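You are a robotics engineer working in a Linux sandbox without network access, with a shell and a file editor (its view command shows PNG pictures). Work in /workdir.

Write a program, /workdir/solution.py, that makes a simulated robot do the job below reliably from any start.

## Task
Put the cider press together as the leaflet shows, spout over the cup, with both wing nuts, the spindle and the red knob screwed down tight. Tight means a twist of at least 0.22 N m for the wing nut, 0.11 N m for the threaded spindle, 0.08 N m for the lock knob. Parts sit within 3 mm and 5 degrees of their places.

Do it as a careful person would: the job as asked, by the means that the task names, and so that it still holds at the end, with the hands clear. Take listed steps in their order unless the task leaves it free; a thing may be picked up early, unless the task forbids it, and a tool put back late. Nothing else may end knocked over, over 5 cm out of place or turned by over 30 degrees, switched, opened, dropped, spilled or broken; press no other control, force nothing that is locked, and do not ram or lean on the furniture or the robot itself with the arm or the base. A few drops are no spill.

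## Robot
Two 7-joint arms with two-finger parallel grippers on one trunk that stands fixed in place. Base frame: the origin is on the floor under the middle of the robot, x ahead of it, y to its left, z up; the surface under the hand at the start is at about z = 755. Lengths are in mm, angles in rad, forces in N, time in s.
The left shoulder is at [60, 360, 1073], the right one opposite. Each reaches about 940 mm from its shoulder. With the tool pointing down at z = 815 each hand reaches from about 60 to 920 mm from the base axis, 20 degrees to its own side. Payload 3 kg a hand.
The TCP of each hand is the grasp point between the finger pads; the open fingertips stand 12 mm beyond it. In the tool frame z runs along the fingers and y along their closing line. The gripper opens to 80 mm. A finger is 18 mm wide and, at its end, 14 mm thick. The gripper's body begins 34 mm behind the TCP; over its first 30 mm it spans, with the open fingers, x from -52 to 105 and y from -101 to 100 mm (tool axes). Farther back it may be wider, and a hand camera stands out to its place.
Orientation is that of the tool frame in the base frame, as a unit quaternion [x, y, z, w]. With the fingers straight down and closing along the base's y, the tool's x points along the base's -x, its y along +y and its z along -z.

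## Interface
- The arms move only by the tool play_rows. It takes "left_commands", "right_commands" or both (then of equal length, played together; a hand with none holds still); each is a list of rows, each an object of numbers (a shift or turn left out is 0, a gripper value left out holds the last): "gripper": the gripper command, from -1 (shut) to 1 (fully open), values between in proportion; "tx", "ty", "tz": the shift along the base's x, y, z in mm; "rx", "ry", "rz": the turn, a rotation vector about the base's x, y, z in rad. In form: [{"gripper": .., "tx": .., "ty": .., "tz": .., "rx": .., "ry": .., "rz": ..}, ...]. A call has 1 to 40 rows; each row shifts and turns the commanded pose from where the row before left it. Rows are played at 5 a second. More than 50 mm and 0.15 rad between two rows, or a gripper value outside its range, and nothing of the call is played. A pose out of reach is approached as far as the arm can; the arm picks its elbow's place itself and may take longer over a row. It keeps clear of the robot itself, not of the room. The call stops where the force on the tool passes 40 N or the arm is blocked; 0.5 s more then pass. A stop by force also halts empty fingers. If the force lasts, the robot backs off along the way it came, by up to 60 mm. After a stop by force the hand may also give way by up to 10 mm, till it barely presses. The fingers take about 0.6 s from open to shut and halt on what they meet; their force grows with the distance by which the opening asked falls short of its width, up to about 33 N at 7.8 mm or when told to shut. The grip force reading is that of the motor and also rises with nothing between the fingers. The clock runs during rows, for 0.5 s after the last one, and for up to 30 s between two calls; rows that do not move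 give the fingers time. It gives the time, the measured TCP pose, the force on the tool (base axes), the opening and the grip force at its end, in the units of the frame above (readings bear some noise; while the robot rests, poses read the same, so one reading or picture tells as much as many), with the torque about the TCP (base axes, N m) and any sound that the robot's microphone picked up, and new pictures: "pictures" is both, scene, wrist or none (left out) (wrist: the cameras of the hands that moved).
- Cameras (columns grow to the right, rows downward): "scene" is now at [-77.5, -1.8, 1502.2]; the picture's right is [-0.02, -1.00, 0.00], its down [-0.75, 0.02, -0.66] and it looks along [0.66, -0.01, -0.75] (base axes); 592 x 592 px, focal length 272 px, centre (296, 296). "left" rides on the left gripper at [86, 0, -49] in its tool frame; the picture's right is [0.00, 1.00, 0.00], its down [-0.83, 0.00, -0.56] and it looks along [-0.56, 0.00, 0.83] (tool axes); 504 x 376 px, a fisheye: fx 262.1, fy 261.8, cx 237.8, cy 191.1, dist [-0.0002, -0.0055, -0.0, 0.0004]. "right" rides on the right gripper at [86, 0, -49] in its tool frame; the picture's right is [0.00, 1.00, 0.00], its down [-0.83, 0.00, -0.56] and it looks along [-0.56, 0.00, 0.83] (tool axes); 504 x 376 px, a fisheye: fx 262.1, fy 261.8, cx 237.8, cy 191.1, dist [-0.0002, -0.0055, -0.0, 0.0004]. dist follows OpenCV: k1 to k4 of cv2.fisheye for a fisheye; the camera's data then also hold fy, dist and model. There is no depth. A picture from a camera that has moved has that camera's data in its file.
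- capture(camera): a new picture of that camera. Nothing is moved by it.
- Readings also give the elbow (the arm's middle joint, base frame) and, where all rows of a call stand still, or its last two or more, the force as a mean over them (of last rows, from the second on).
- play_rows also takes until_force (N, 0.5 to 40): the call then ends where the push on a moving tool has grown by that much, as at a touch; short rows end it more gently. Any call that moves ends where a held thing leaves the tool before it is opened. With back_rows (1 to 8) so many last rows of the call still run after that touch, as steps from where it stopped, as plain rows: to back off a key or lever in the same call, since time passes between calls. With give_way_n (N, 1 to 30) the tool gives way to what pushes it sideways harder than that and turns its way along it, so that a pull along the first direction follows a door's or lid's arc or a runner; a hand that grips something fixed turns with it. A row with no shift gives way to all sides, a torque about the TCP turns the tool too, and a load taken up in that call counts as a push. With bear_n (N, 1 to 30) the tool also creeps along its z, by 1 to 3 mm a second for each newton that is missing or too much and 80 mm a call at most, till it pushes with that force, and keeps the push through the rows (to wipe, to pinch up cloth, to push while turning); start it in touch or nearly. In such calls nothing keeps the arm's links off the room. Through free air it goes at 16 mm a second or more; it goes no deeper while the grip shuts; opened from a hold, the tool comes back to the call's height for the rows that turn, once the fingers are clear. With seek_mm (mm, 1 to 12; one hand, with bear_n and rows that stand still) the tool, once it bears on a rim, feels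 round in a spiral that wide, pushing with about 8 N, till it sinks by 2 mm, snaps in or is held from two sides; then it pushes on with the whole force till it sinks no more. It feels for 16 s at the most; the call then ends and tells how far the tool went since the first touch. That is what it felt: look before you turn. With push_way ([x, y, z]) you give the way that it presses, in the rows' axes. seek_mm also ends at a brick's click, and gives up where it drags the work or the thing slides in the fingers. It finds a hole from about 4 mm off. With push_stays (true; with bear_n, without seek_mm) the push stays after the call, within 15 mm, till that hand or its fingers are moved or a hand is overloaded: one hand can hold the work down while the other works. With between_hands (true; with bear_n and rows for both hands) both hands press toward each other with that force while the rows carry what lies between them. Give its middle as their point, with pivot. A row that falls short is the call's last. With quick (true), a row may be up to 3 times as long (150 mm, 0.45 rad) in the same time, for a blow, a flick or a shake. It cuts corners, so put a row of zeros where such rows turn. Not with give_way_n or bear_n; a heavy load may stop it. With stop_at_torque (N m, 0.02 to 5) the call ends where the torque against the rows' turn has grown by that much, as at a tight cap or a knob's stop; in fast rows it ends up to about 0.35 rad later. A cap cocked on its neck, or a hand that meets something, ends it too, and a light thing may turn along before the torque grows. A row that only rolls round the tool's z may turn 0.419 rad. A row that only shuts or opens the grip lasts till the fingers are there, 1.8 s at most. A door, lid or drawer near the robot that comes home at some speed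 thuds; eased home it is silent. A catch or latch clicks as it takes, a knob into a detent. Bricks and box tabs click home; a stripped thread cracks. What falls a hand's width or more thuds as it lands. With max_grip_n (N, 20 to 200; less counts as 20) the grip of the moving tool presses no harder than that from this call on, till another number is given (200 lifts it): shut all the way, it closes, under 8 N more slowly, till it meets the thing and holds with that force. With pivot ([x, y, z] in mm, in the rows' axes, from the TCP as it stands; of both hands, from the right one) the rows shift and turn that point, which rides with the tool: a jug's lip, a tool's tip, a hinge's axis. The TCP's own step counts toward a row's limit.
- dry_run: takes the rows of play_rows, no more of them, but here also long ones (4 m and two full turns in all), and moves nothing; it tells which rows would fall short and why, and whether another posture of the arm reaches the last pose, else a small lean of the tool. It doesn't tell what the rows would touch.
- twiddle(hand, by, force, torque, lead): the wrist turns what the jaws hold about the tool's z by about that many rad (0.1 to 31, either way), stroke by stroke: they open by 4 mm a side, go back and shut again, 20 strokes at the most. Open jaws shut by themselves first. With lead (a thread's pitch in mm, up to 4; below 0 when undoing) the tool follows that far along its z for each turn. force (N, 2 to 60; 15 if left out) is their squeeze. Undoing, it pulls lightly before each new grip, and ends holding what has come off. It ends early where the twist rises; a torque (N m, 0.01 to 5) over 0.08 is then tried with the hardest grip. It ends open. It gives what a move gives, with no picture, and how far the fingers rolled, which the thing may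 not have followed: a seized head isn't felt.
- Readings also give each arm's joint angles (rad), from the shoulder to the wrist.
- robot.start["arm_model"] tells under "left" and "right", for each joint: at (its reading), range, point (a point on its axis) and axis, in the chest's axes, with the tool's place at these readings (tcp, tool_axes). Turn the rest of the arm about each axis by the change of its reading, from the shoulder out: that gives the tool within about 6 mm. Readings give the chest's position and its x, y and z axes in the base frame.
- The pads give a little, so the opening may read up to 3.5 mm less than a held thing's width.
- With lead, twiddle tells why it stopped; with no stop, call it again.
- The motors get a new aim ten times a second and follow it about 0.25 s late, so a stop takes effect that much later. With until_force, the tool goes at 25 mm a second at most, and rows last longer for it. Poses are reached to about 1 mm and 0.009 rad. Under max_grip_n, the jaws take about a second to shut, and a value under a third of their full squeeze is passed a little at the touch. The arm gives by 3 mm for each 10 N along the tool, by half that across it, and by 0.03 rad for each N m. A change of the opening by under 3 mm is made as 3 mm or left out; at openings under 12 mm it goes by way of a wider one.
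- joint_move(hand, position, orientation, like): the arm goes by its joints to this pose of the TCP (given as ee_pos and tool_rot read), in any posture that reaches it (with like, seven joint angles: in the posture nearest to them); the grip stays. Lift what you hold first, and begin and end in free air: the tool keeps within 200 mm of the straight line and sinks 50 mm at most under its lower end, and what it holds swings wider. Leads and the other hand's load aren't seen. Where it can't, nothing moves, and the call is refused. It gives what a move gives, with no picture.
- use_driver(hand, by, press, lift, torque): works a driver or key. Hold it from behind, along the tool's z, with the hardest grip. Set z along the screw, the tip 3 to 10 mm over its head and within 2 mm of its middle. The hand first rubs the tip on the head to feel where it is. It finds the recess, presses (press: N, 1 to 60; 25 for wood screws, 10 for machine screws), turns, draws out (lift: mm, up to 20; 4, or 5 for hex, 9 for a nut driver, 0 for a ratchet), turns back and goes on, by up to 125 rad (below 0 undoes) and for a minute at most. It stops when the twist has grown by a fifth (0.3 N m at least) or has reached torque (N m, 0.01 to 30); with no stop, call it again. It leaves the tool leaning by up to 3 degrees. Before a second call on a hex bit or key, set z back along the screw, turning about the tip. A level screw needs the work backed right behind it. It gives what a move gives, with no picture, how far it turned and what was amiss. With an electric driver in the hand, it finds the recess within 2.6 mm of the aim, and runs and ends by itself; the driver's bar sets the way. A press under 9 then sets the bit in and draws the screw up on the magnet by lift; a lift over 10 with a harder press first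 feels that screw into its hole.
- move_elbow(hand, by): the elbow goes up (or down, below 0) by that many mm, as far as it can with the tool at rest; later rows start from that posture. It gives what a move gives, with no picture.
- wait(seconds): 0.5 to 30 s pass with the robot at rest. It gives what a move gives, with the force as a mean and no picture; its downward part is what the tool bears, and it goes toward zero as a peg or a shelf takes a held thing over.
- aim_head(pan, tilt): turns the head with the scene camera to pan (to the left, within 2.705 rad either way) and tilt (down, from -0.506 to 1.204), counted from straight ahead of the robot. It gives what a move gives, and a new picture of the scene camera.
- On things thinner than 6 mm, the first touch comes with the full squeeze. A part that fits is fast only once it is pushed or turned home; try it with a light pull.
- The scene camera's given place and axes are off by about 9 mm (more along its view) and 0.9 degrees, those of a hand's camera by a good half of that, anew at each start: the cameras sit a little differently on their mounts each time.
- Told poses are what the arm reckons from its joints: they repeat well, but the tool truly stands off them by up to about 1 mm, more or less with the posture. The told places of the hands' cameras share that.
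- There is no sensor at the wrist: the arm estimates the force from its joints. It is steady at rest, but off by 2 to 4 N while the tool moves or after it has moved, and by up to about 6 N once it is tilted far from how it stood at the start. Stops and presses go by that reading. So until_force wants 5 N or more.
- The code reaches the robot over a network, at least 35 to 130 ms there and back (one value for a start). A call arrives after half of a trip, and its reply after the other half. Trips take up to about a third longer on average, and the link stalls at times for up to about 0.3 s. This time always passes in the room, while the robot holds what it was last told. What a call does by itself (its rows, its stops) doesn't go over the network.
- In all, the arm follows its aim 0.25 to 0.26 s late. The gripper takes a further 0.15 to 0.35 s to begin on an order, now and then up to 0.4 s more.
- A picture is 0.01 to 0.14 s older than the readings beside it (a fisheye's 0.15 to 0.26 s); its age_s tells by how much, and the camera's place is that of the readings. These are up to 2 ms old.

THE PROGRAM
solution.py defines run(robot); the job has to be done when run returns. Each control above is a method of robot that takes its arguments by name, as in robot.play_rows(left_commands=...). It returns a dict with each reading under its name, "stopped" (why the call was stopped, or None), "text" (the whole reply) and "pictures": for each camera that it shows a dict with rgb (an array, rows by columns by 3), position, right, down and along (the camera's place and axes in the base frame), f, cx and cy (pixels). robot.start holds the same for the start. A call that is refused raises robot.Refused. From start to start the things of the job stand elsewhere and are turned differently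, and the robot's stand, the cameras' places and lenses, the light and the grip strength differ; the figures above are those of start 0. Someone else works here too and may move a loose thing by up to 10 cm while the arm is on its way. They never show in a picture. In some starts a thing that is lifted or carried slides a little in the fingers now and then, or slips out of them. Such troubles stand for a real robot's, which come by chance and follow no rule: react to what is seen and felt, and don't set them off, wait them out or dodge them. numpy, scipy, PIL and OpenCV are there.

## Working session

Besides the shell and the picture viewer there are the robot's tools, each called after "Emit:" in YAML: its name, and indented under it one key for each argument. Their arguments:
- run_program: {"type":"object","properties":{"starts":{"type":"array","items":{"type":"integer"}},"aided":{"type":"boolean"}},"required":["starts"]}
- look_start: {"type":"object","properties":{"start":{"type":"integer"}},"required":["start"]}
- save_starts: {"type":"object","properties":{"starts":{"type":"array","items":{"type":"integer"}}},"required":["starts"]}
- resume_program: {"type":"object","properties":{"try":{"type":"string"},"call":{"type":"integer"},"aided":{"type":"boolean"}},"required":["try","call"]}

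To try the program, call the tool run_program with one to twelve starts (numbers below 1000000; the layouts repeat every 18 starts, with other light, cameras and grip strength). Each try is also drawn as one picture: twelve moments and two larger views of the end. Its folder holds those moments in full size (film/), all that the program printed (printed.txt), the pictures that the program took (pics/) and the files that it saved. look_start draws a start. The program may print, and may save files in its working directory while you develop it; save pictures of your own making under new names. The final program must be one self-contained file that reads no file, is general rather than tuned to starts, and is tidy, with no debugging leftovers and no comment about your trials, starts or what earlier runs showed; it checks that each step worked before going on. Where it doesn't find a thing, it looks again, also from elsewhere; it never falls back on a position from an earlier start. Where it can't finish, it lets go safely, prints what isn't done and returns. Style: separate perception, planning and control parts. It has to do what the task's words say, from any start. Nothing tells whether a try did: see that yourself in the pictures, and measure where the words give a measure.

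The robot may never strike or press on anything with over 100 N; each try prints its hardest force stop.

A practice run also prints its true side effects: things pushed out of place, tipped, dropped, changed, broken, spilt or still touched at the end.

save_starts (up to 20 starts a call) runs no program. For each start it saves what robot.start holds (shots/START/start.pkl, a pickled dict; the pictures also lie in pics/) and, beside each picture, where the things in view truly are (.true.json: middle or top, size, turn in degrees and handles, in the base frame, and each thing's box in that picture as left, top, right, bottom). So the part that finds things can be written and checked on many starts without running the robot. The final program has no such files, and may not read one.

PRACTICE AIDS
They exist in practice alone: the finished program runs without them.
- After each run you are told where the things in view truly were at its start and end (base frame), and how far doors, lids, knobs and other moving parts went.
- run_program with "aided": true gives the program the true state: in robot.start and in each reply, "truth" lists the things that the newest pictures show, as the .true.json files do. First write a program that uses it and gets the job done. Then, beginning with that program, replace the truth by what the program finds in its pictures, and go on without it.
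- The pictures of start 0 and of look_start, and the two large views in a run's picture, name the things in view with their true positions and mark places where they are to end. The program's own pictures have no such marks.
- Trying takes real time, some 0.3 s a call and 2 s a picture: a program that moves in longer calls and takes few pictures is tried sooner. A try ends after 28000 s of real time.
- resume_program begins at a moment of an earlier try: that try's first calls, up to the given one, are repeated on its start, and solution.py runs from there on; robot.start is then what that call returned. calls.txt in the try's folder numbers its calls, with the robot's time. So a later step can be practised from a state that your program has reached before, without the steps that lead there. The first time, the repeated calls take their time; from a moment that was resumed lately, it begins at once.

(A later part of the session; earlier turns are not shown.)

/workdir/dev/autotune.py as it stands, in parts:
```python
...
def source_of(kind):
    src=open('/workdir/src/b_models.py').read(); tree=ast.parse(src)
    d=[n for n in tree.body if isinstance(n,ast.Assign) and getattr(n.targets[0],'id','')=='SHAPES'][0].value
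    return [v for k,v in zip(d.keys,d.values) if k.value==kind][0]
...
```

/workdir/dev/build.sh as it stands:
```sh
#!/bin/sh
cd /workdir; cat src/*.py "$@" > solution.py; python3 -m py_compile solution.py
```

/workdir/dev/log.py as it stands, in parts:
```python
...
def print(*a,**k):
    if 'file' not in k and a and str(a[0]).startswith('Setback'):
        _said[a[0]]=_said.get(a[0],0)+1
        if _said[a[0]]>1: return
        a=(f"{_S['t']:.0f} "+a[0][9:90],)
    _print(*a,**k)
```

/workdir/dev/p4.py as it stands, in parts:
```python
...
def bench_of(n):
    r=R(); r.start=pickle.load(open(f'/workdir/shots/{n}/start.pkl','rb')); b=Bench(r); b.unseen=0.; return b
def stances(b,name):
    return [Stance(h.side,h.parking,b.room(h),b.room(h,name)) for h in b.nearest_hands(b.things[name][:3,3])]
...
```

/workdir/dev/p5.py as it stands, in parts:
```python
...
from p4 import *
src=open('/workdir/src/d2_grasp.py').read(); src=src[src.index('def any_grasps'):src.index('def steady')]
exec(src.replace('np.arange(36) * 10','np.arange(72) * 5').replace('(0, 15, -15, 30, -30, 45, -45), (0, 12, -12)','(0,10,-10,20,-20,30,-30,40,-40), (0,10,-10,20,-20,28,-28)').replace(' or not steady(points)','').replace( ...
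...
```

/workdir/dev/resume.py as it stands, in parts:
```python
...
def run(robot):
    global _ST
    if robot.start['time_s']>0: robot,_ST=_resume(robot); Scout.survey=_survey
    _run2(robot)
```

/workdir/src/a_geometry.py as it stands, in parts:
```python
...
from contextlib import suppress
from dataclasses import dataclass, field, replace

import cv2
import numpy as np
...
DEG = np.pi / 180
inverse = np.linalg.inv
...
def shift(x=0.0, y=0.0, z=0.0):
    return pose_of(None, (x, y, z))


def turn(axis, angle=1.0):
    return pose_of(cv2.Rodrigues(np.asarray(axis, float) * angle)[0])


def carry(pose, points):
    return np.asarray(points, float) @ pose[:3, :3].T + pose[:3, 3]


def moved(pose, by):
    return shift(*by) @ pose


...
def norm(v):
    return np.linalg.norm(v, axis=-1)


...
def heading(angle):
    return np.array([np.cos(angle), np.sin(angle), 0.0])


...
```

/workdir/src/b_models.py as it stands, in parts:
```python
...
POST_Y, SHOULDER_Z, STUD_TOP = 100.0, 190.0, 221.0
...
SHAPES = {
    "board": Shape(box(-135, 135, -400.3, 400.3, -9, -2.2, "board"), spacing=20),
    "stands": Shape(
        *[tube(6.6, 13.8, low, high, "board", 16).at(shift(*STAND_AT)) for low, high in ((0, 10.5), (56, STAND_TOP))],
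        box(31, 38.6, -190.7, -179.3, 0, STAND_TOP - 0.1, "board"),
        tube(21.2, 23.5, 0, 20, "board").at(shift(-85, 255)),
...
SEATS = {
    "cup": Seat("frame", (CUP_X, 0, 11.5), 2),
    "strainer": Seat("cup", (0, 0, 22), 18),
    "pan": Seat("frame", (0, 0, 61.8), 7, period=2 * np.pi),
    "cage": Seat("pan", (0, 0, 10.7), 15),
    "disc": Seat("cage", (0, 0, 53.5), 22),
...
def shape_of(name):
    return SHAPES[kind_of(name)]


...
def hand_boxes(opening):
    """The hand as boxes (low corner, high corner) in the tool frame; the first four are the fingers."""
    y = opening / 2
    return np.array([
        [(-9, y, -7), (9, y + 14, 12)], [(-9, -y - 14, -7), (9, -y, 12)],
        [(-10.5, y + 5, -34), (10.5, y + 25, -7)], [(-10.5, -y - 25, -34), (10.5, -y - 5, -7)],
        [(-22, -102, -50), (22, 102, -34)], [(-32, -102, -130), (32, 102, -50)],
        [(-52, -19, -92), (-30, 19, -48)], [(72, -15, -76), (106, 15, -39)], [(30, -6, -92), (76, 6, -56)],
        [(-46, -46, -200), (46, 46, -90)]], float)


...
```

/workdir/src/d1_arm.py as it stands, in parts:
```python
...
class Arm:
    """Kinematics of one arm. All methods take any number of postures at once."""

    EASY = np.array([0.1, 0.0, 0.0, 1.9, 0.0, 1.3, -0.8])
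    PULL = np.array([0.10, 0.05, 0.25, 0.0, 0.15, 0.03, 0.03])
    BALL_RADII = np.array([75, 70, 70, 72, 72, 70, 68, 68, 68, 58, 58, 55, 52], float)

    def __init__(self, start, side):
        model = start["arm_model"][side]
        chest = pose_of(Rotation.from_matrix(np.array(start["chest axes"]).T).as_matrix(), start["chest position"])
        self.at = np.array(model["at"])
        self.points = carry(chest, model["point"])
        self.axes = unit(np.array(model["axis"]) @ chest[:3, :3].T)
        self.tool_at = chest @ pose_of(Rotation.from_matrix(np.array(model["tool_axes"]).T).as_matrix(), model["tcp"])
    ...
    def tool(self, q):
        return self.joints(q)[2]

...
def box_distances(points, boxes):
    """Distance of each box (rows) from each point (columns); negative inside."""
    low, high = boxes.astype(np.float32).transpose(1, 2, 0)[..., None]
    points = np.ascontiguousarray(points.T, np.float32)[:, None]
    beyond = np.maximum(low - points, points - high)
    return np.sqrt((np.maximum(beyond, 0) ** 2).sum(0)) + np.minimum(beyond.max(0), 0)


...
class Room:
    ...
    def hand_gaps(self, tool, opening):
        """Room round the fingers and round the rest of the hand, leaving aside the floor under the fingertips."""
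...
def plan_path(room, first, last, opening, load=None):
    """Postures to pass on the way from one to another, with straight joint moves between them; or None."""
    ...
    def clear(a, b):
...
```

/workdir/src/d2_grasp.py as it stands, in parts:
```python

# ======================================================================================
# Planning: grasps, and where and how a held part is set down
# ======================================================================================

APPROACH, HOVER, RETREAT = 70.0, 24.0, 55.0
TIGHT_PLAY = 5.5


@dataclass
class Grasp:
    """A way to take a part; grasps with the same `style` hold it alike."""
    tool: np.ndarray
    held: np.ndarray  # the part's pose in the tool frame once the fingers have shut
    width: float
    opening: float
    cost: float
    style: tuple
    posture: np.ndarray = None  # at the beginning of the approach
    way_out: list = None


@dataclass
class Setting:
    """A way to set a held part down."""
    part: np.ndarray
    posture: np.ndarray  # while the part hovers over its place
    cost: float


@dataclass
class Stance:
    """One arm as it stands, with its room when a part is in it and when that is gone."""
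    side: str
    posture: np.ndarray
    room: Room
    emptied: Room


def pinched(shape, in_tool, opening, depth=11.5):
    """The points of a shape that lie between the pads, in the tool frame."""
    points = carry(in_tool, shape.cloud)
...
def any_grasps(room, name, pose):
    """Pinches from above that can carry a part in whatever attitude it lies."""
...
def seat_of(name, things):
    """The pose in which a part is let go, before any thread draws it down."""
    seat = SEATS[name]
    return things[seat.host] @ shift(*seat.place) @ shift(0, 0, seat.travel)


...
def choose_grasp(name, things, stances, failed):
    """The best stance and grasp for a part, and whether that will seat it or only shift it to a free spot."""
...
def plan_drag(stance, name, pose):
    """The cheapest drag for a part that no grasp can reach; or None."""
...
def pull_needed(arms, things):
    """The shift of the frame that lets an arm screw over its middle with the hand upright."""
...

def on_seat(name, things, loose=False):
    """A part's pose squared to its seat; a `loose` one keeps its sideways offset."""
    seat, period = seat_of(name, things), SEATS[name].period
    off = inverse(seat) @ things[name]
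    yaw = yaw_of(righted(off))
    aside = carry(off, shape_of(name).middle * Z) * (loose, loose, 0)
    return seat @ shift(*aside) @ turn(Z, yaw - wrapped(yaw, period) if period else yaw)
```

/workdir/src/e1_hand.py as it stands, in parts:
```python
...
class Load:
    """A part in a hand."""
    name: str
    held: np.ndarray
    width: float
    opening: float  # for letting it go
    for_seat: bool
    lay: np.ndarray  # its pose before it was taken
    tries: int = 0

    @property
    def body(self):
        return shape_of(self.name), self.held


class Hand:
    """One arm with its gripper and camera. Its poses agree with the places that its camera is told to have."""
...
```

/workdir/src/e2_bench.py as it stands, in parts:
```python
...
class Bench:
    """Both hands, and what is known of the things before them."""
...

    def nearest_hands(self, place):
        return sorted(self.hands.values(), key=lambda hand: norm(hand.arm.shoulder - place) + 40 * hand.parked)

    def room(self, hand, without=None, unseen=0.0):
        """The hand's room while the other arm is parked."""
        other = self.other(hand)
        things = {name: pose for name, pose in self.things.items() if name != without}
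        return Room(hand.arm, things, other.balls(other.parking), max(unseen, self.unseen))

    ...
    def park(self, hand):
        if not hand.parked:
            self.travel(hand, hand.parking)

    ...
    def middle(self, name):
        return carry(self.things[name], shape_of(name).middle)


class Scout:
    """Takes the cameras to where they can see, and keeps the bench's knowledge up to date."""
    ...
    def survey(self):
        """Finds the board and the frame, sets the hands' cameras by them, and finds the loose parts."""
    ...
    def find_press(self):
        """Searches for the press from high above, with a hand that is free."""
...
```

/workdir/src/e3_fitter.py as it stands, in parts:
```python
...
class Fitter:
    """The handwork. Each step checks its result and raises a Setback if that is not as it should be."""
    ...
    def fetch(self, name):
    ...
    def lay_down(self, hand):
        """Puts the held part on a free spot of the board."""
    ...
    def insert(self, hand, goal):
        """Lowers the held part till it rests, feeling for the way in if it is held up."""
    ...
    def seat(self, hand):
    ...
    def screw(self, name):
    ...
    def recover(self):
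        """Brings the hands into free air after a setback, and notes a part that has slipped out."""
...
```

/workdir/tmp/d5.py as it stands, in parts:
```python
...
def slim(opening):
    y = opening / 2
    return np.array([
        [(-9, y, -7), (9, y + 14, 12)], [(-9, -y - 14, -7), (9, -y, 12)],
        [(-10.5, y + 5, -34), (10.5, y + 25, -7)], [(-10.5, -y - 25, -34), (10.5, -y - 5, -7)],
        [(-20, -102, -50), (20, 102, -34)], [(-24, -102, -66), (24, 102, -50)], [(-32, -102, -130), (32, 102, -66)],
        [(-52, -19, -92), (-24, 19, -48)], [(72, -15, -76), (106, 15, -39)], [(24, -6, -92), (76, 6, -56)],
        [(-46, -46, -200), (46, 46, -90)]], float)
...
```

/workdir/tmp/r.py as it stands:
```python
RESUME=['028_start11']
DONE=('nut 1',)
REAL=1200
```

View /workdir/tmp/a.png

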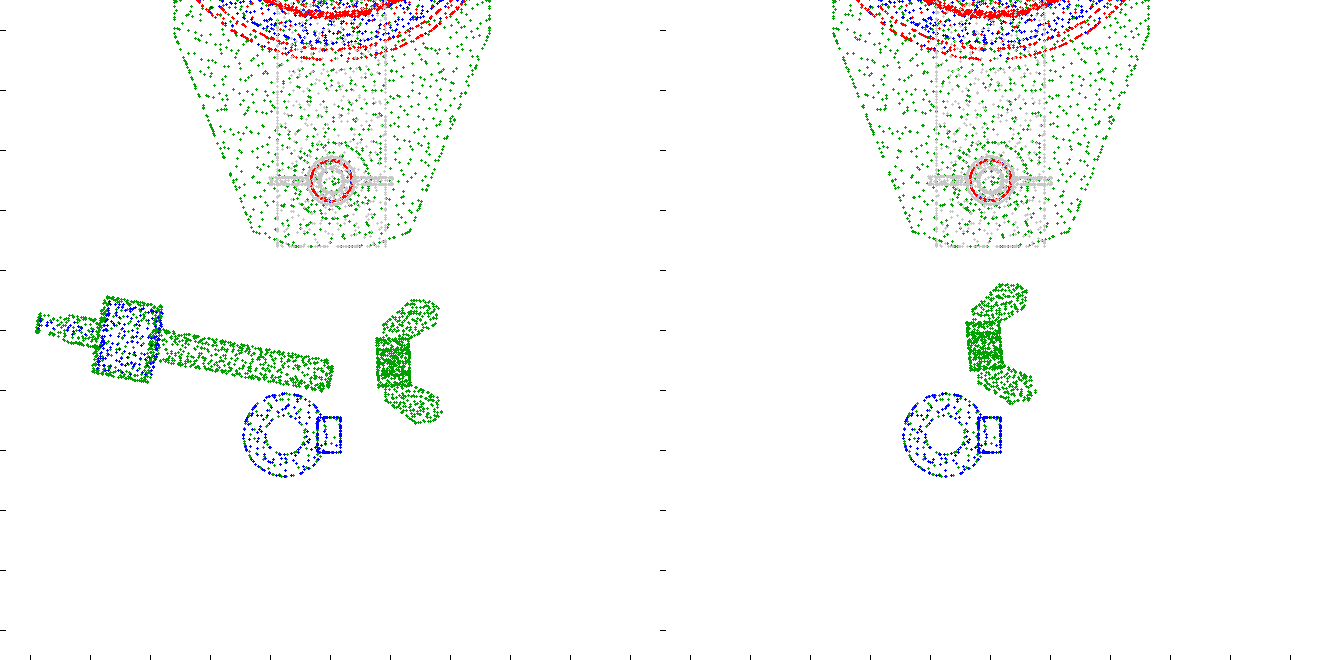

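```bash
cd /workdir && cat > tmp/d7.py <<'E'
import sys; sys.path.insert(0,'/workdir/dev')
import lib
from p4 import *
exec(open('/workdir/tmp/d5.py').read().split("name='nut 2'\n")[1].split('lib.hand_boxes')[0]); lib.hand_boxes=slim
b=bench_of(16); T=b.things; T.update(pickle.load(open(f'/workdir/tmp/close16.pkl','rb'))[0]); name='nut 2'
T['frame']=moved(T['frame'],40*heading(np.pi-30*DEG)); st=stances(b,name)[0]; room=st.room
for st_ in (lib.steady,lambda p:True):
  lib.steady=st_; L=[]
  for g in any_grasps(room,name,T[name]):
    o=g.width+TIGHT_PLAY; d=box_distances(carry(inverse(g.tool),room.cloud),slim(o)).min(1)
    if g.tool[2,2]<-.9: L.append((min(d[:4].min()+3,d[4:].min()),np.round(g.style,1),g.width,carry(inverse(T['board']),g.tool[:3,3]).round(),d.round()))
  for l in sorted(L,key=lambda l:-l[0])[:6]: print(*l[1:])
  print()
E
python3 tmp/d7.py
```

```text
[1.1 8.5 0.  0. ] 15.22762444589498 [  36. -146.   12.] [ 3.  3. 11.  7.  9.  5.  5. 34. 16.  4.  7.]
[ 2.2 19.2  0.   0. ] 21.74615581596958 [  31. -135.   12.] [ 2.  3.  7. 17.  1. -2. 14.  4. 22. 14. 10.]
[  2.7 -19.2 -15.  -12. ] 10.894717424388539 [  51. -171.   19.] [-5.  3. -3.  8. -4. 12. 28. 11.  8. 25. 52.]
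[ 5.8 19.2 15.  12. ] 10.89471742438854 [  51. -171.   19.] [ 3. -5.  8. -3. -4. 12. 28. 18. 19. 24. 52.]
[ 4.3 -8.5  0.   0. ] 15.22762444589498 [  36. -146.   12.] [ 3.  3.  7. 11.  9.  5.  5. -4. 38. 47.  7.]
[ 2.4 19.2  0.   0. ] 19.67583691018185 [  28. -136.   12.] [ 2.  2.  6. 16. -5. -2. 14.  0. 22. 18.  6.]

[  3.1 -19.2 -15.    0. ] 9.205353664032984 [  55. -170.   16.] [ 2.  3.  7. 13.  5.  8. 24.  6. 12. 26. 48.]
[ 6.2 19.2 15.   0. ] 9.205353664032984 [  55. -170.   16.] [ 3.  2. 13.  7.  5.  8. 24. 20. 15. 15. 48.]
[ 1.7 13.9  0.   0. ] 20.80000043994084 [  37. -141.   12.] [ 3.  3.  9. 11.  9.  5. 14. 10. 16.  4. 11.]
[ 1.7 19.2  0.   0. ] 18.50000024511695 [  38. -136.   12.] [ 2.  3.  8. 13. 14. 10. 14.  8. 11.  4.  6.]
[  6.2  19.2  15.  -12. ] 8.12034751714896 [  55. -170.   18.] [ 3.  1. 17.  7.  4.  7. 16. 17. 14. 14. 46.]
[1.1 8.5 0.  0. ] 15.22762444589498 [  36. -146.   12.] [ 3.  3. 11.  7.  9.  5.  5. 34. 16.  4.  7.]
```

```bash
cd /workdir && ls runs/030_start11/film/ runs/021_start11/film/ | head -40; python3 - <<'E'
import cv2,glob,numpy as np
fs=sorted(glob.glob('/workdir/runs/030_start11/film/*'))
ims=[]
for f,(x,y) in ((fs[7],(350,130)),(fs[10],(340,120)),(fs[8],(250,110)),(fs[9],(370,200))):
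    im=cv2.imread(f); ims.append(cv2.resize(im[max(y-90,0):max(y-90,0)+180,x-90:x+90],None,fx=3.6,fy=3.6,interpolation=cv2.INTER_CUBIC))
cv2.imwrite('/workdir/tmp/a.png',np.vstack([np.hstack(ims[:2]),np.hstack(ims[2:])])[:, :])
E
```

```text
runs/021_start11/film/:
00_0s.png
01_11s.png
02_28s.png
03_39s.png
04_56s.png
05_68s.png
06_85s.png
07_99s.png
08_117s.png
09_131s.png
10_153s.png
11_167s.png

runs/030_start11/film/:
00_0s.png
01_42s.png
02_99s.png
03_139s.png
04_192s.png
05_274s.png
06_360s.png
07_505s.png
08_695s.png
09_858s.png
10_1006s.png
11_1159s.png
```

View /workdir/tmp/a.png

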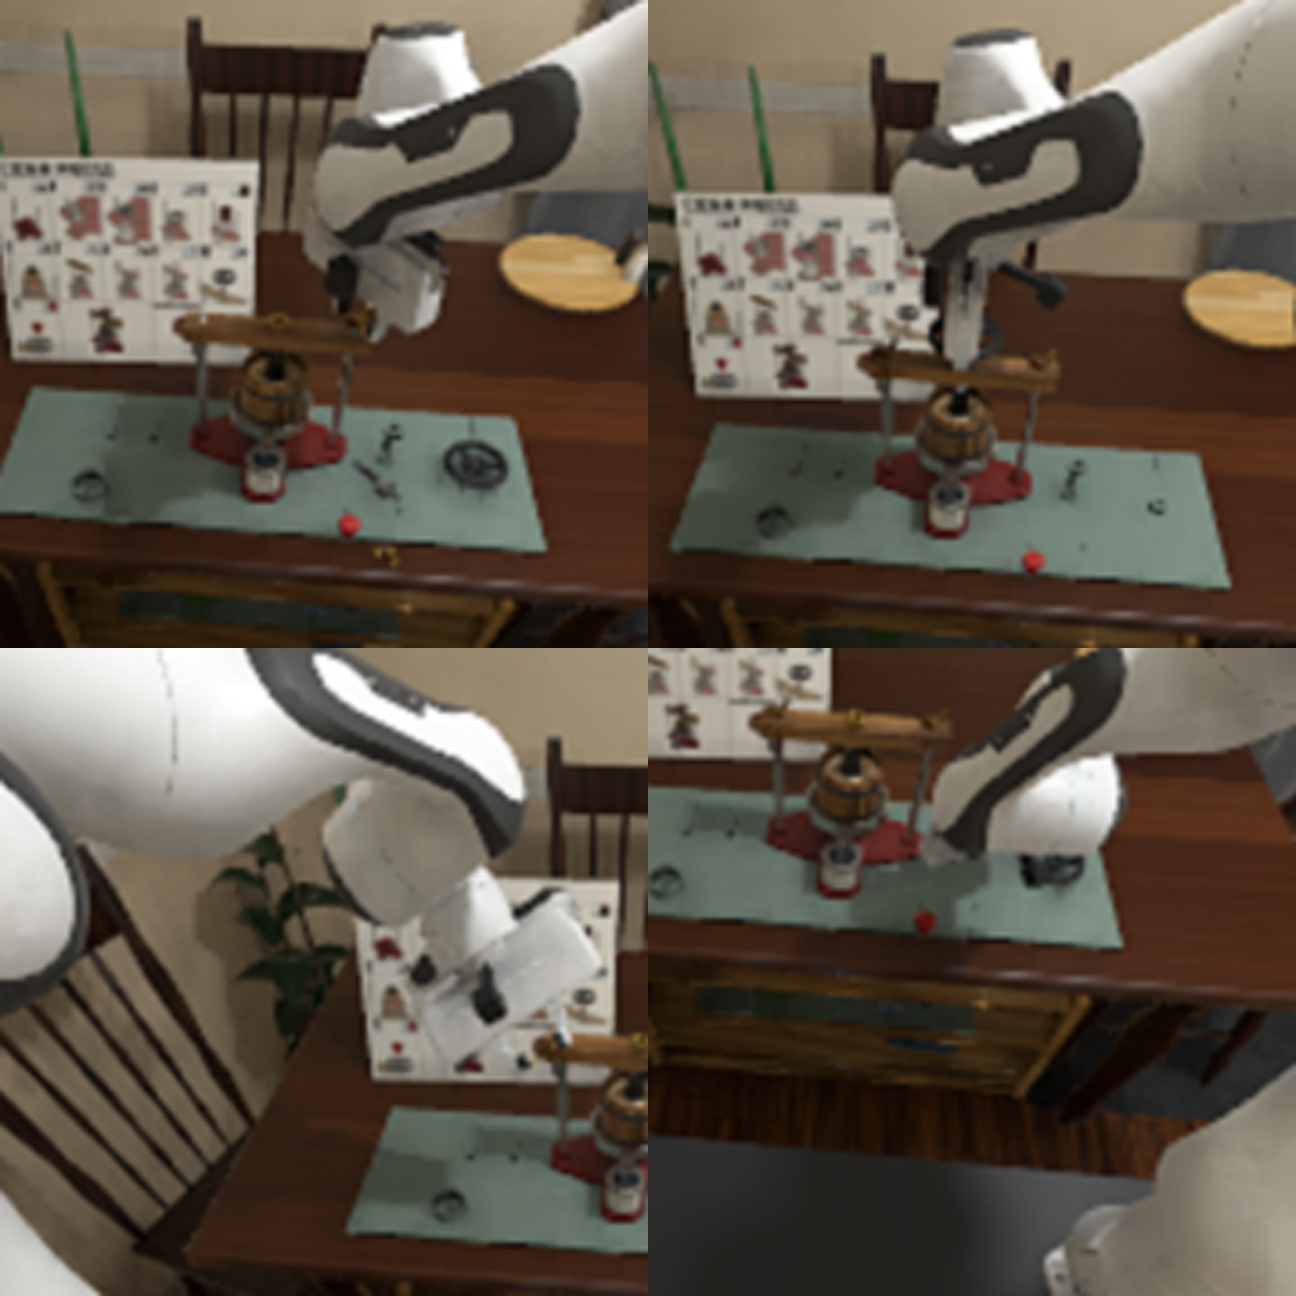

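```bash
cd /workdir && python3 - <<'E'
def sub(p,a,b):
    s=open(p).read(); assert a in s,(p,a); open(p,'w').write(s.replace(a,b))
sub('src/b_models.py','''        [(-22, -102, -50), (22, 102, -34)], [(-32, -102, -130), (32, 102, -50)],
        [(-52, -19, -92), (-30, 19, -48)], [(72, -15, -76), (106, 15, -39)], [(30, -6, -92), (76, 6, -56)],
        [(-46, -46, -200), (46, 46, -90)]], float)''','''        [(-20.5, -102, -50), (20.5, 102, -34)], [(-25, -102, -68), (25, 102, -50)], [(-30, -102, -150), (30, 102, -68)],
        [(-52, -19, -92), (-25, 19, -48)], [(72, -15, -76), (106, 15, -39)], [(25, -6, -92), (76, 6, -56)],
        [(-44, -44, -200), (44, 44, -90)]], float)''')
sub('src/d1_arm.py','68, 58, 58, 55, 52]','68, 58, 58, 53, 45]')
E
cat > tmp/d4.py <<'E'
import sys; sys.path.insert(0,'/workdir/dev')
from p4 import *
n=int(sys.argv[1]); name='nut 2'
for x,y,a in ((-33,18,-17),(-30,24,-22),(-25,28,-22),(-36,12,-12)):
  for j in ((0,0),(3,-3),(-3,-3)):
    b=bench_of(n); T=b.things; T.update(pickle.load(open(f'/workdir/tmp/close{n}.pkl','rb'))[0])
    T['frame']=T['frame']@shift(x,y)@turn(Z,a*DEG); T[name]=moved(T[name],(j[0],-j[1]*.5,0))@turn(Y,j[0]*.05)
    need=pull_needed([h.arm for h in b.hands.values()],T)
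    for k in SEATS:
        if k==name: break
        T[k]=seat_of(k,T)@shift(0,0,-SEATS[k].travel)
    t0=time.time(); S=stances(b,name); c=choose_grasp(name,T,S,[]); print(n,x,y,a,need.any(),c and (c[0].side,c[2],np.round(c[1].style,1),round(c[1].cost,1),round(c[1].width),np.round(c[0].room.hand_gaps(c[1].tool,c[1].opening),1),np.round(c[1].way_out).tolist()),'%.0fs'%(time.time()-t0))
E
timeout 250 python3 tmp/d4.py 13 > tmp/o13 & timeout 250 python3 tmp/d4.py 16; wait; cat tmp/o13
```

```text
16 -33 18 -17 False None 3s
16 -33 18 -17 False None 3s
16 -33 18 -17 False None 3s
16 -30 24 -22 False None 3s
16 -30 24 -22 False None 3s
16 -30 24 -22 False None 3s
16 -25 28 -22 False None 3s
16 -25 28 -22 False None 3s
16 -25 28 -22 False None 3s
16 -36 12 -12 False None 3s
16 -36 12 -12 False None 3s
16 -36 12 -12 False None 3s
13 -33 18 -17 False ('right', False, array([ 5.6, 19.2, 15. ,  0. ]), np.float64(12.0), 11, array([5.5, 8.4]), [[0.0, 0.0, 73.0]]) 4s
13 -33 18 -17 False None 4s
13 -33 18 -17 False ('right', False, array([ 5.6, 19.2, 15. ,  0. ]), np.float64(12.3), 11, array([5.5, 6.9]), [[0.0, 0.0, 73.0]]) 4s
13 -30 24 -22 False ('right', False, array([ 5.6, 19.2, 15. ,  0. ]), np.float64(12.2), 11, array([5.5, 8.4]), [[0.0, 0.0, 73.0]]) 4s
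13 -30 24 -22 False None 4s
13 -30 24 -22 False ('right', False, array([ 5.6, 19.2, 15. ,  0. ]), np.float64(12.5), 11, array([5.5, 6.9]), [[0.0, 0.0, 73.0]]) 4s
13 -25 28 -22 False ('right', False, array([ 5.6, 19.2, 15. ,  0. ]), np.float64(12.2), 11, array([5.5, 8.4]), [[0.0, 0.0, 73.0]]) 4s
13 -25 28 -22 False None 4s
13 -25 28 -22 False ('right', False, array([ 5.6, 19.2, 15. ,  0. ]), np.float64(12.5), 11, array([5.5, 6.9]), [[0.0, 0.0, 73.0]]) 4s
13 -36 12 -12 False ('right', False, array([  2.5, -19.2, -15. ,   0. ]), np.float64(14.0), 11, array([5.5, 6.5]), [[0.0, 0.0, 73.0]]) 4s
13 -36 12 -12 False None 4s
13 -36 12 -12 False None 3s
```

```bash
cd /workdir && cat > tmp/d4.py <<'E'
import sys; sys.path.insert(0,'/workdir/dev')
from p4 import *
n=int(sys.argv[1]); name='nut 2'
for x,y,a in ((0,0,0),(-18,-9,0),(-33,18,-17)):
  for j in ((0,0),(2,-3),(-2,-3)):
    b=bench_of(n); T=b.things; T.update(pickle.load(open(f'/workdir/tmp/close{n}.pkl','rb'))[0])
    T['frame']=T['frame']@shift(x,y)@turn(Z,a*DEG); T[name]=moved(T[name],(j[0],-j[1]*.5,0))@turn(Y,j[0]*.05)
    for k in SEATS:
        if k==name: break
        T[k]=seat_of(k,T)@shift(0,0,-SEATS[k].travel)
    t0=time.time(); st=stances(b,name)[0]; d=plan_drag(st,name,T[name]); print(n,x,y,a,st.side,d and (d.way[:2].round().tolist(),d.tool[:3,2].round(2),d.tool[:3,1].round(2),round(d.cost,1),np.round(st.emptied.hand_gaps(d.tool,d.opening))),'%.0fs'%(time.time()-t0),flush=True)
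E
timeout 250 python3 tmp/d4.py 13 > tmp/o13 & timeout 250 python3 tmp/d4.py 16; wait; cat tmp/o13
```

```text
16 0 0 0 right ([-53.0, 14.0], array([ 0.65, -0.41, -0.64]), array([-0.13,  0.77, -0.63]), np.float64(3.0), array([14.,  7.])) 5s
16 0 0 0 right ([-53.0, 14.0], array([ 0.65, -0.41, -0.64]), array([-0.13,  0.77, -0.63]), np.float64(5.8), array([16.,  5.])) 5s
16 0 0 0 right ([-53.0, 14.0], array([ 0.65, -0.41, -0.64]), array([-0.13,  0.77, -0.63]), np.float64(1.9), array([15.,  9.])) 6s
16 -18 -9 0 right None 6s
16 -18 -9 0 right None 7s
16 -18 -9 0 right ([-53.0, -14.0], array([ 0.79, -0.21, -0.58]), array([-0.27,  0.73, -0.63]), np.float64(12.2), array([11.,  4.])) 7s
16 -33 18 -17 right None 5s
16 -33 18 -17 right ([20.0, 0.0], array([-0.38,  0.19, -0.91]), array([-0.9 ,  0.16,  0.41]), np.float64(4.7), array([19.,  5.])) 5s
16 -33 18 -17 right None 5s
13 0 0 0 right ([28.0, -48.0], array([-0.28,  0.  , -0.96]), array([ 0.5 ,  0.86, -0.14]), np.float64(0.6), array([11.,  5.])) 5s
13 0 0 0 right ([53.0, -14.0], array([ 0.26,  0.1 , -0.96]), array([ 0.76, -0.64,  0.14]), np.float64(-3.3), array([16.,  4.])) 6s
13 0 0 0 right ([14.0, -53.0], array([-0.35,  0.08, -0.93]), array([-0.83, -0.48,  0.28]), np.float64(4.4), array([12.,  4.])) 6s
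13 -18 -9 0 right ([19.0, -5.0], array([-0.34,  0.51, -0.79]), array([-0.8 ,  0.29,  0.53]), np.float64(4.5), array([18.,  5.])) 7s
13 -18 -9 0 right ([14.0, -53.0], array([-0.35,  0.31, -0.89]), array([-0.9 ,  0.16,  0.41]), np.float64(4.7), array([17.,  4.])) 8s
13 -18 -9 0 right None 6s
13 -33 18 -17 right ([55.0, 0.0], array([ 0.18, -0.03, -0.98]), array([ 0.64, -0.76,  0.14]), np.float64(-6.9), array([18.,  8.])) 6s
13 -33 18 -17 right ([53.0, -14.0], array([ 0.17, -0.06, -0.98]), array([ 0.5 , -0.86,  0.14]), np.float64(-6.7), array([21., 10.])) 6s
13 -33 18 -17 right ([55.0, 0.0], array([ 0.18, -0.03, -0.98]), array([ 0.64, -0.76,  0.14]), np.float64(-6.8), array([18.,  7.])) 5s
```

```bash
cd /workdir && sed -i 's/^for x,y,a in .*/for x,y,a in eval(sys.argv[2]):/' tmp/d4.py; timeout 250 python3 tmp/d4.py 16 "((-20,10,0),(-15,0,0))" > tmp/o13 & timeout 250 python3 tmp/d4.py 16 "((-32,20,0),(-40,0,0))"; wait; cat tmp/o13
```

```text
16 -32 20 0 right None 4s
16 -32 20 0 right ([19.0, 5.0], array([-0.38,  0.19, -0.91]), array([-0.9 ,  0.16,  0.41]), np.float64(3.5), array([19.,  5.])) 4s
16 -32 20 0 right ([-30.0, 17.0], array([ 0.79, -0.21, -0.58]), array([-0.27,  0.73, -0.63]), np.float64(6.6), array([16.,  5.])) 4s
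16 -40 0 0 right None 5s
16 -40 0 0 right None 5s
16 -40 0 0 right None 5s
16 -20 10 0 right None 5s
16 -20 10 0 right None 5s
16 -20 10 0 right ([-34.0, 9.0], array([ 0.79, -0.21, -0.58]), array([-0.27,  0.73, -0.63]), np.float64(7.8), array([16.,  5.])) 5s
16 -15 0 0 right None 5s
16 -15 0 0 right None 5s
16 -15 0 0 right ([-53.0, -14.0], array([ 0.79, -0.21, -0.58]), array([-0.27,  0.73, -0.63]), np.float64(11.6), array([16.,  5.])) 6s
```

```bash
cd /workdir && python3 - <<'E'
def sub(p,a,b):
    s=open(p).read(); assert a in s,(p,a); open(p,'w').write(s.replace(a,b))
sub('src/d2_grasp.py','''def on_seat(name''','''def in_the_way(name, things, pull):
    """Whether a loose part would be pushed or hemmed in by the frame if that were drawn nearer."""
    frames = [moved(things["frame"], share * pull) for share in (0, 0.5, 1)]
    posts = np.concatenate([carry(frame, [(0, -POST_Y, 0), (0, POST_Y, 0)]) for frame in frames])
    foot = cKDTree(np.concatenate([carry(frame, SHAPES["frame"].cloud)[:, :2] for frame in frames[1:]]))
    points = carry(things[name], shape_of(name).cloud)
    return norm((posts - points.mean(0))[:, :2]).min() < 65 or foot.query(points[:, :2])[0].min() < 2


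def on_seat(name''')
sub('src/e2_bench.py','''    def nearest_hands(''','''    @property
    def holder(self):
        """The hand that holds a part, if one does."""
        return next((hand for hand in self.hands.values() if hand.load), None)

    def nearest_hands(''')
open('src/f_job.py','w').write('''

# ======================================================================================
# The job
# ======================================================================================

TIME_LIMIT = 3000.0


def persist(fitter, step, tries, until=TIME_LIMIT):
    """Calls a step till it returns True, recovering from setbacks; gives whether it did so in its tries and time."""
    bench = fitter.bench
    for hand in bench.hands.values():
        hand.arm.shunned.clear()
    for _ in range(tries):
        if bench.link.readings["time_s"] > until:
            break
        try:
            if step():
                return True
        except Setback as setback:
            print(f"Setback: {setback}.")
            with suppress(Setback):
                fitter.recover()
    return False


def clear_away(fitter, name, pull):
    """Does what comes next to get a part out of the frame's way; gives whether it is out of it."""
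    if fitter.bench.holder:
        fitter.lay_down(fitter.bench.holder)
    elif name in fitter.things and in_the_way(name, fitter.things, pull):
        fitter.fetch(name)
    else:
        return True
    return False


def bring_within_reach(fitter):
    """Draws the frame nearer if no arm could screw over its middle."""
    pull = pull_needed([hand.arm for hand in fitter.bench.hands.values()], fitter.things)
    if pull.any():
        place = fitter.things["frame"][:3, 3] + pull
        for name in ("nut 1", "nut 2", "knob", "cup", "strainer", "disc"):
            persist(fitter, partial(clear_away, fitter, name, pull), 8)
        persist(fitter, partial(fitter.draw_frame, place), 3)


def advance(fitter, name):
    """Does what comes next for a part; gives whether the part is done with."""
    bench, hand = fitter.bench, fitter.bench.holder
    if bench.press_lost:
        fitter.scout.find_press()
    if name in bench.press:
        if SEATS[name].pitch:
            fitter.screw(name)
        return True
    if hand is None:
        fitter.fetch(name)
    elif hand.load.name == name and hand.load.for_seat and hand.load.tries < 3:
        fitter.seat(hand)
    else:
        fitter.lay_down(hand)
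    return False


def stand_back(fitter):
    """Puts down what is still held and takes the hands away from the work."""
    bench = fitter.bench
    if bench.holder:
        fitter.lay_down(bench.holder)
    for hand in bench.hands.values():
        bench.park(hand)
    return True


def run(robot):
    bench = Bench(robot)
    scout = Scout(bench)
    fitter = Fitter(bench, scout)
    undone = list(SEATS)
    if persist(fitter, lambda: scout.survey() or True, 3):
        bring_within_reach(fitter)
        while undone and persist(fitter, partial(advance, fitter, undone[0]), 24):
            undone.pop(0)
        persist(fitter, partial(stand_back, fitter), 4, np.inf)
    print(f"Not done: {', '.join(undone)}." if undone else "The press is put together.")
''')
sub('src/a_geometry.py','from dataclasses import dataclass, field, replace\n','from dataclasses import dataclass, field, replace\nfrom functools import partial\n')
sub('dev/resume.py',"Scout.survey=_survey","Scout.survey=_survey; globals()['bring_within_reach']=lambda f:None")
E
cat > tmp/d8.py <<'E'
import sys; sys.path.insert(0,'/workdir/dev')
from p4 import *
for n in (2,5,10,16):
    b=bench_of(n); T=b.things; T.update(pickle.load(open(f'/workdir/tmp/close{n}.pkl','rb'))[0])
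    pull=pull_needed([h.arm for h in b.hands.values()],T); print(n,pull,[k for k in SEATS if k in T and in_the_way(k,T,pull)])
name='nut 2'
for it in range(3):
    S=stances(b,name); c=choose_grasp(name,T,S,[]); print(T[name][:3,3].round(),in_the_way(name,T,pull),c and (c[0].side,c[2],np.round(c[1].style,1),round(c[1].cost,1)))
    if c: break
    d=plan_drag(S[0],name,T[name]); print(d and (d.way[:2].round().tolist(),d.tool[:3,2].round(2),round(d.cost,1),np.round(S[0].emptied.hand_gaps(d.tool,d.opening))))
    if not d: break
    h=b.hands['right']; t0=time.time(); p=plan_path(b.room(h),h.parking,d.posture,80); print('path',p and len(p),time.time()-t0)
    T[name]=moved(T[name],d.way*.7)
E
timeout 280 python3 tmp/d8.py; timeout 200 python3 dev/p4.py 0 17
```

```text
2 [-41.83 -19.13   0.  ] []
5 [-42.02  18.72   0.  ] []
10 [-37.4   14.18   0.  ] []
16 [-17.95  -8.81   0.  ] ['nut 2']
[ 744. -176.  775.] True None
([-53.0, 14.0], array([ 0.65, -0.41, -0.64]), np.float64(1.6), array([14.,  7.]))
path 1 0.04520463943481445
[ 707. -166.  775.] True None
([-53.0, 14.0], array([ 0.24, -0.27, -0.93]), np.float64(-7.3), array([21., 13.]))
path 1 0.03765869140625
[ 670. -156.  775.] True ('right', True, array([-90,   1,   0]), np.float64(9.3))
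0 nut 1:l slant 12|nut 2:r RELAYany 6|spindle:l slant 10 29s
17 nut 1:r 13|spindle:r RELAYany 13|spindle:r 13 26s
```

```bash
cd /workdir; printf "REAL=3400\n" > tmp/r.py; sh dev/build.sh dev/log.py tmp/r.py; python3 -c "
import ast;ast.parse(open('solution.py').read())"; python3 -m pyflakes solution.py 2>/dev/null | head; grep -n "def hand_boxes" -A10 solution.py | tail -6; free -m | head -2; df -h /workdir | tail -1
```

```text
366-        [(-10.5, y + 5, -34), (10.5, y + 25, -7)], [(-10.5, -y - 25, -34), (10.5, -y - 5, -7)],
367-        [(-20.5, -102, -50), (20.5, 102, -34)], [(-25, -102, -68), (25, 102, -50)], [(-30, -102, -150), (30, 102, -68)],
368-        [(-52, -19, -92), (-25, 19, -48)], [(72, -15, -76), (106, 15, -39)], [(25, -6, -92), (76, 6, -56)],
369-        [(-44, -44, -200), (44, 44, -90)]], float)
370-
371-
               total        used        free      shared  buff/cache   available
Mem:            3984         338        3690          13         158        3646
/dev/vda        252G  2.5G   79G   4% /
```

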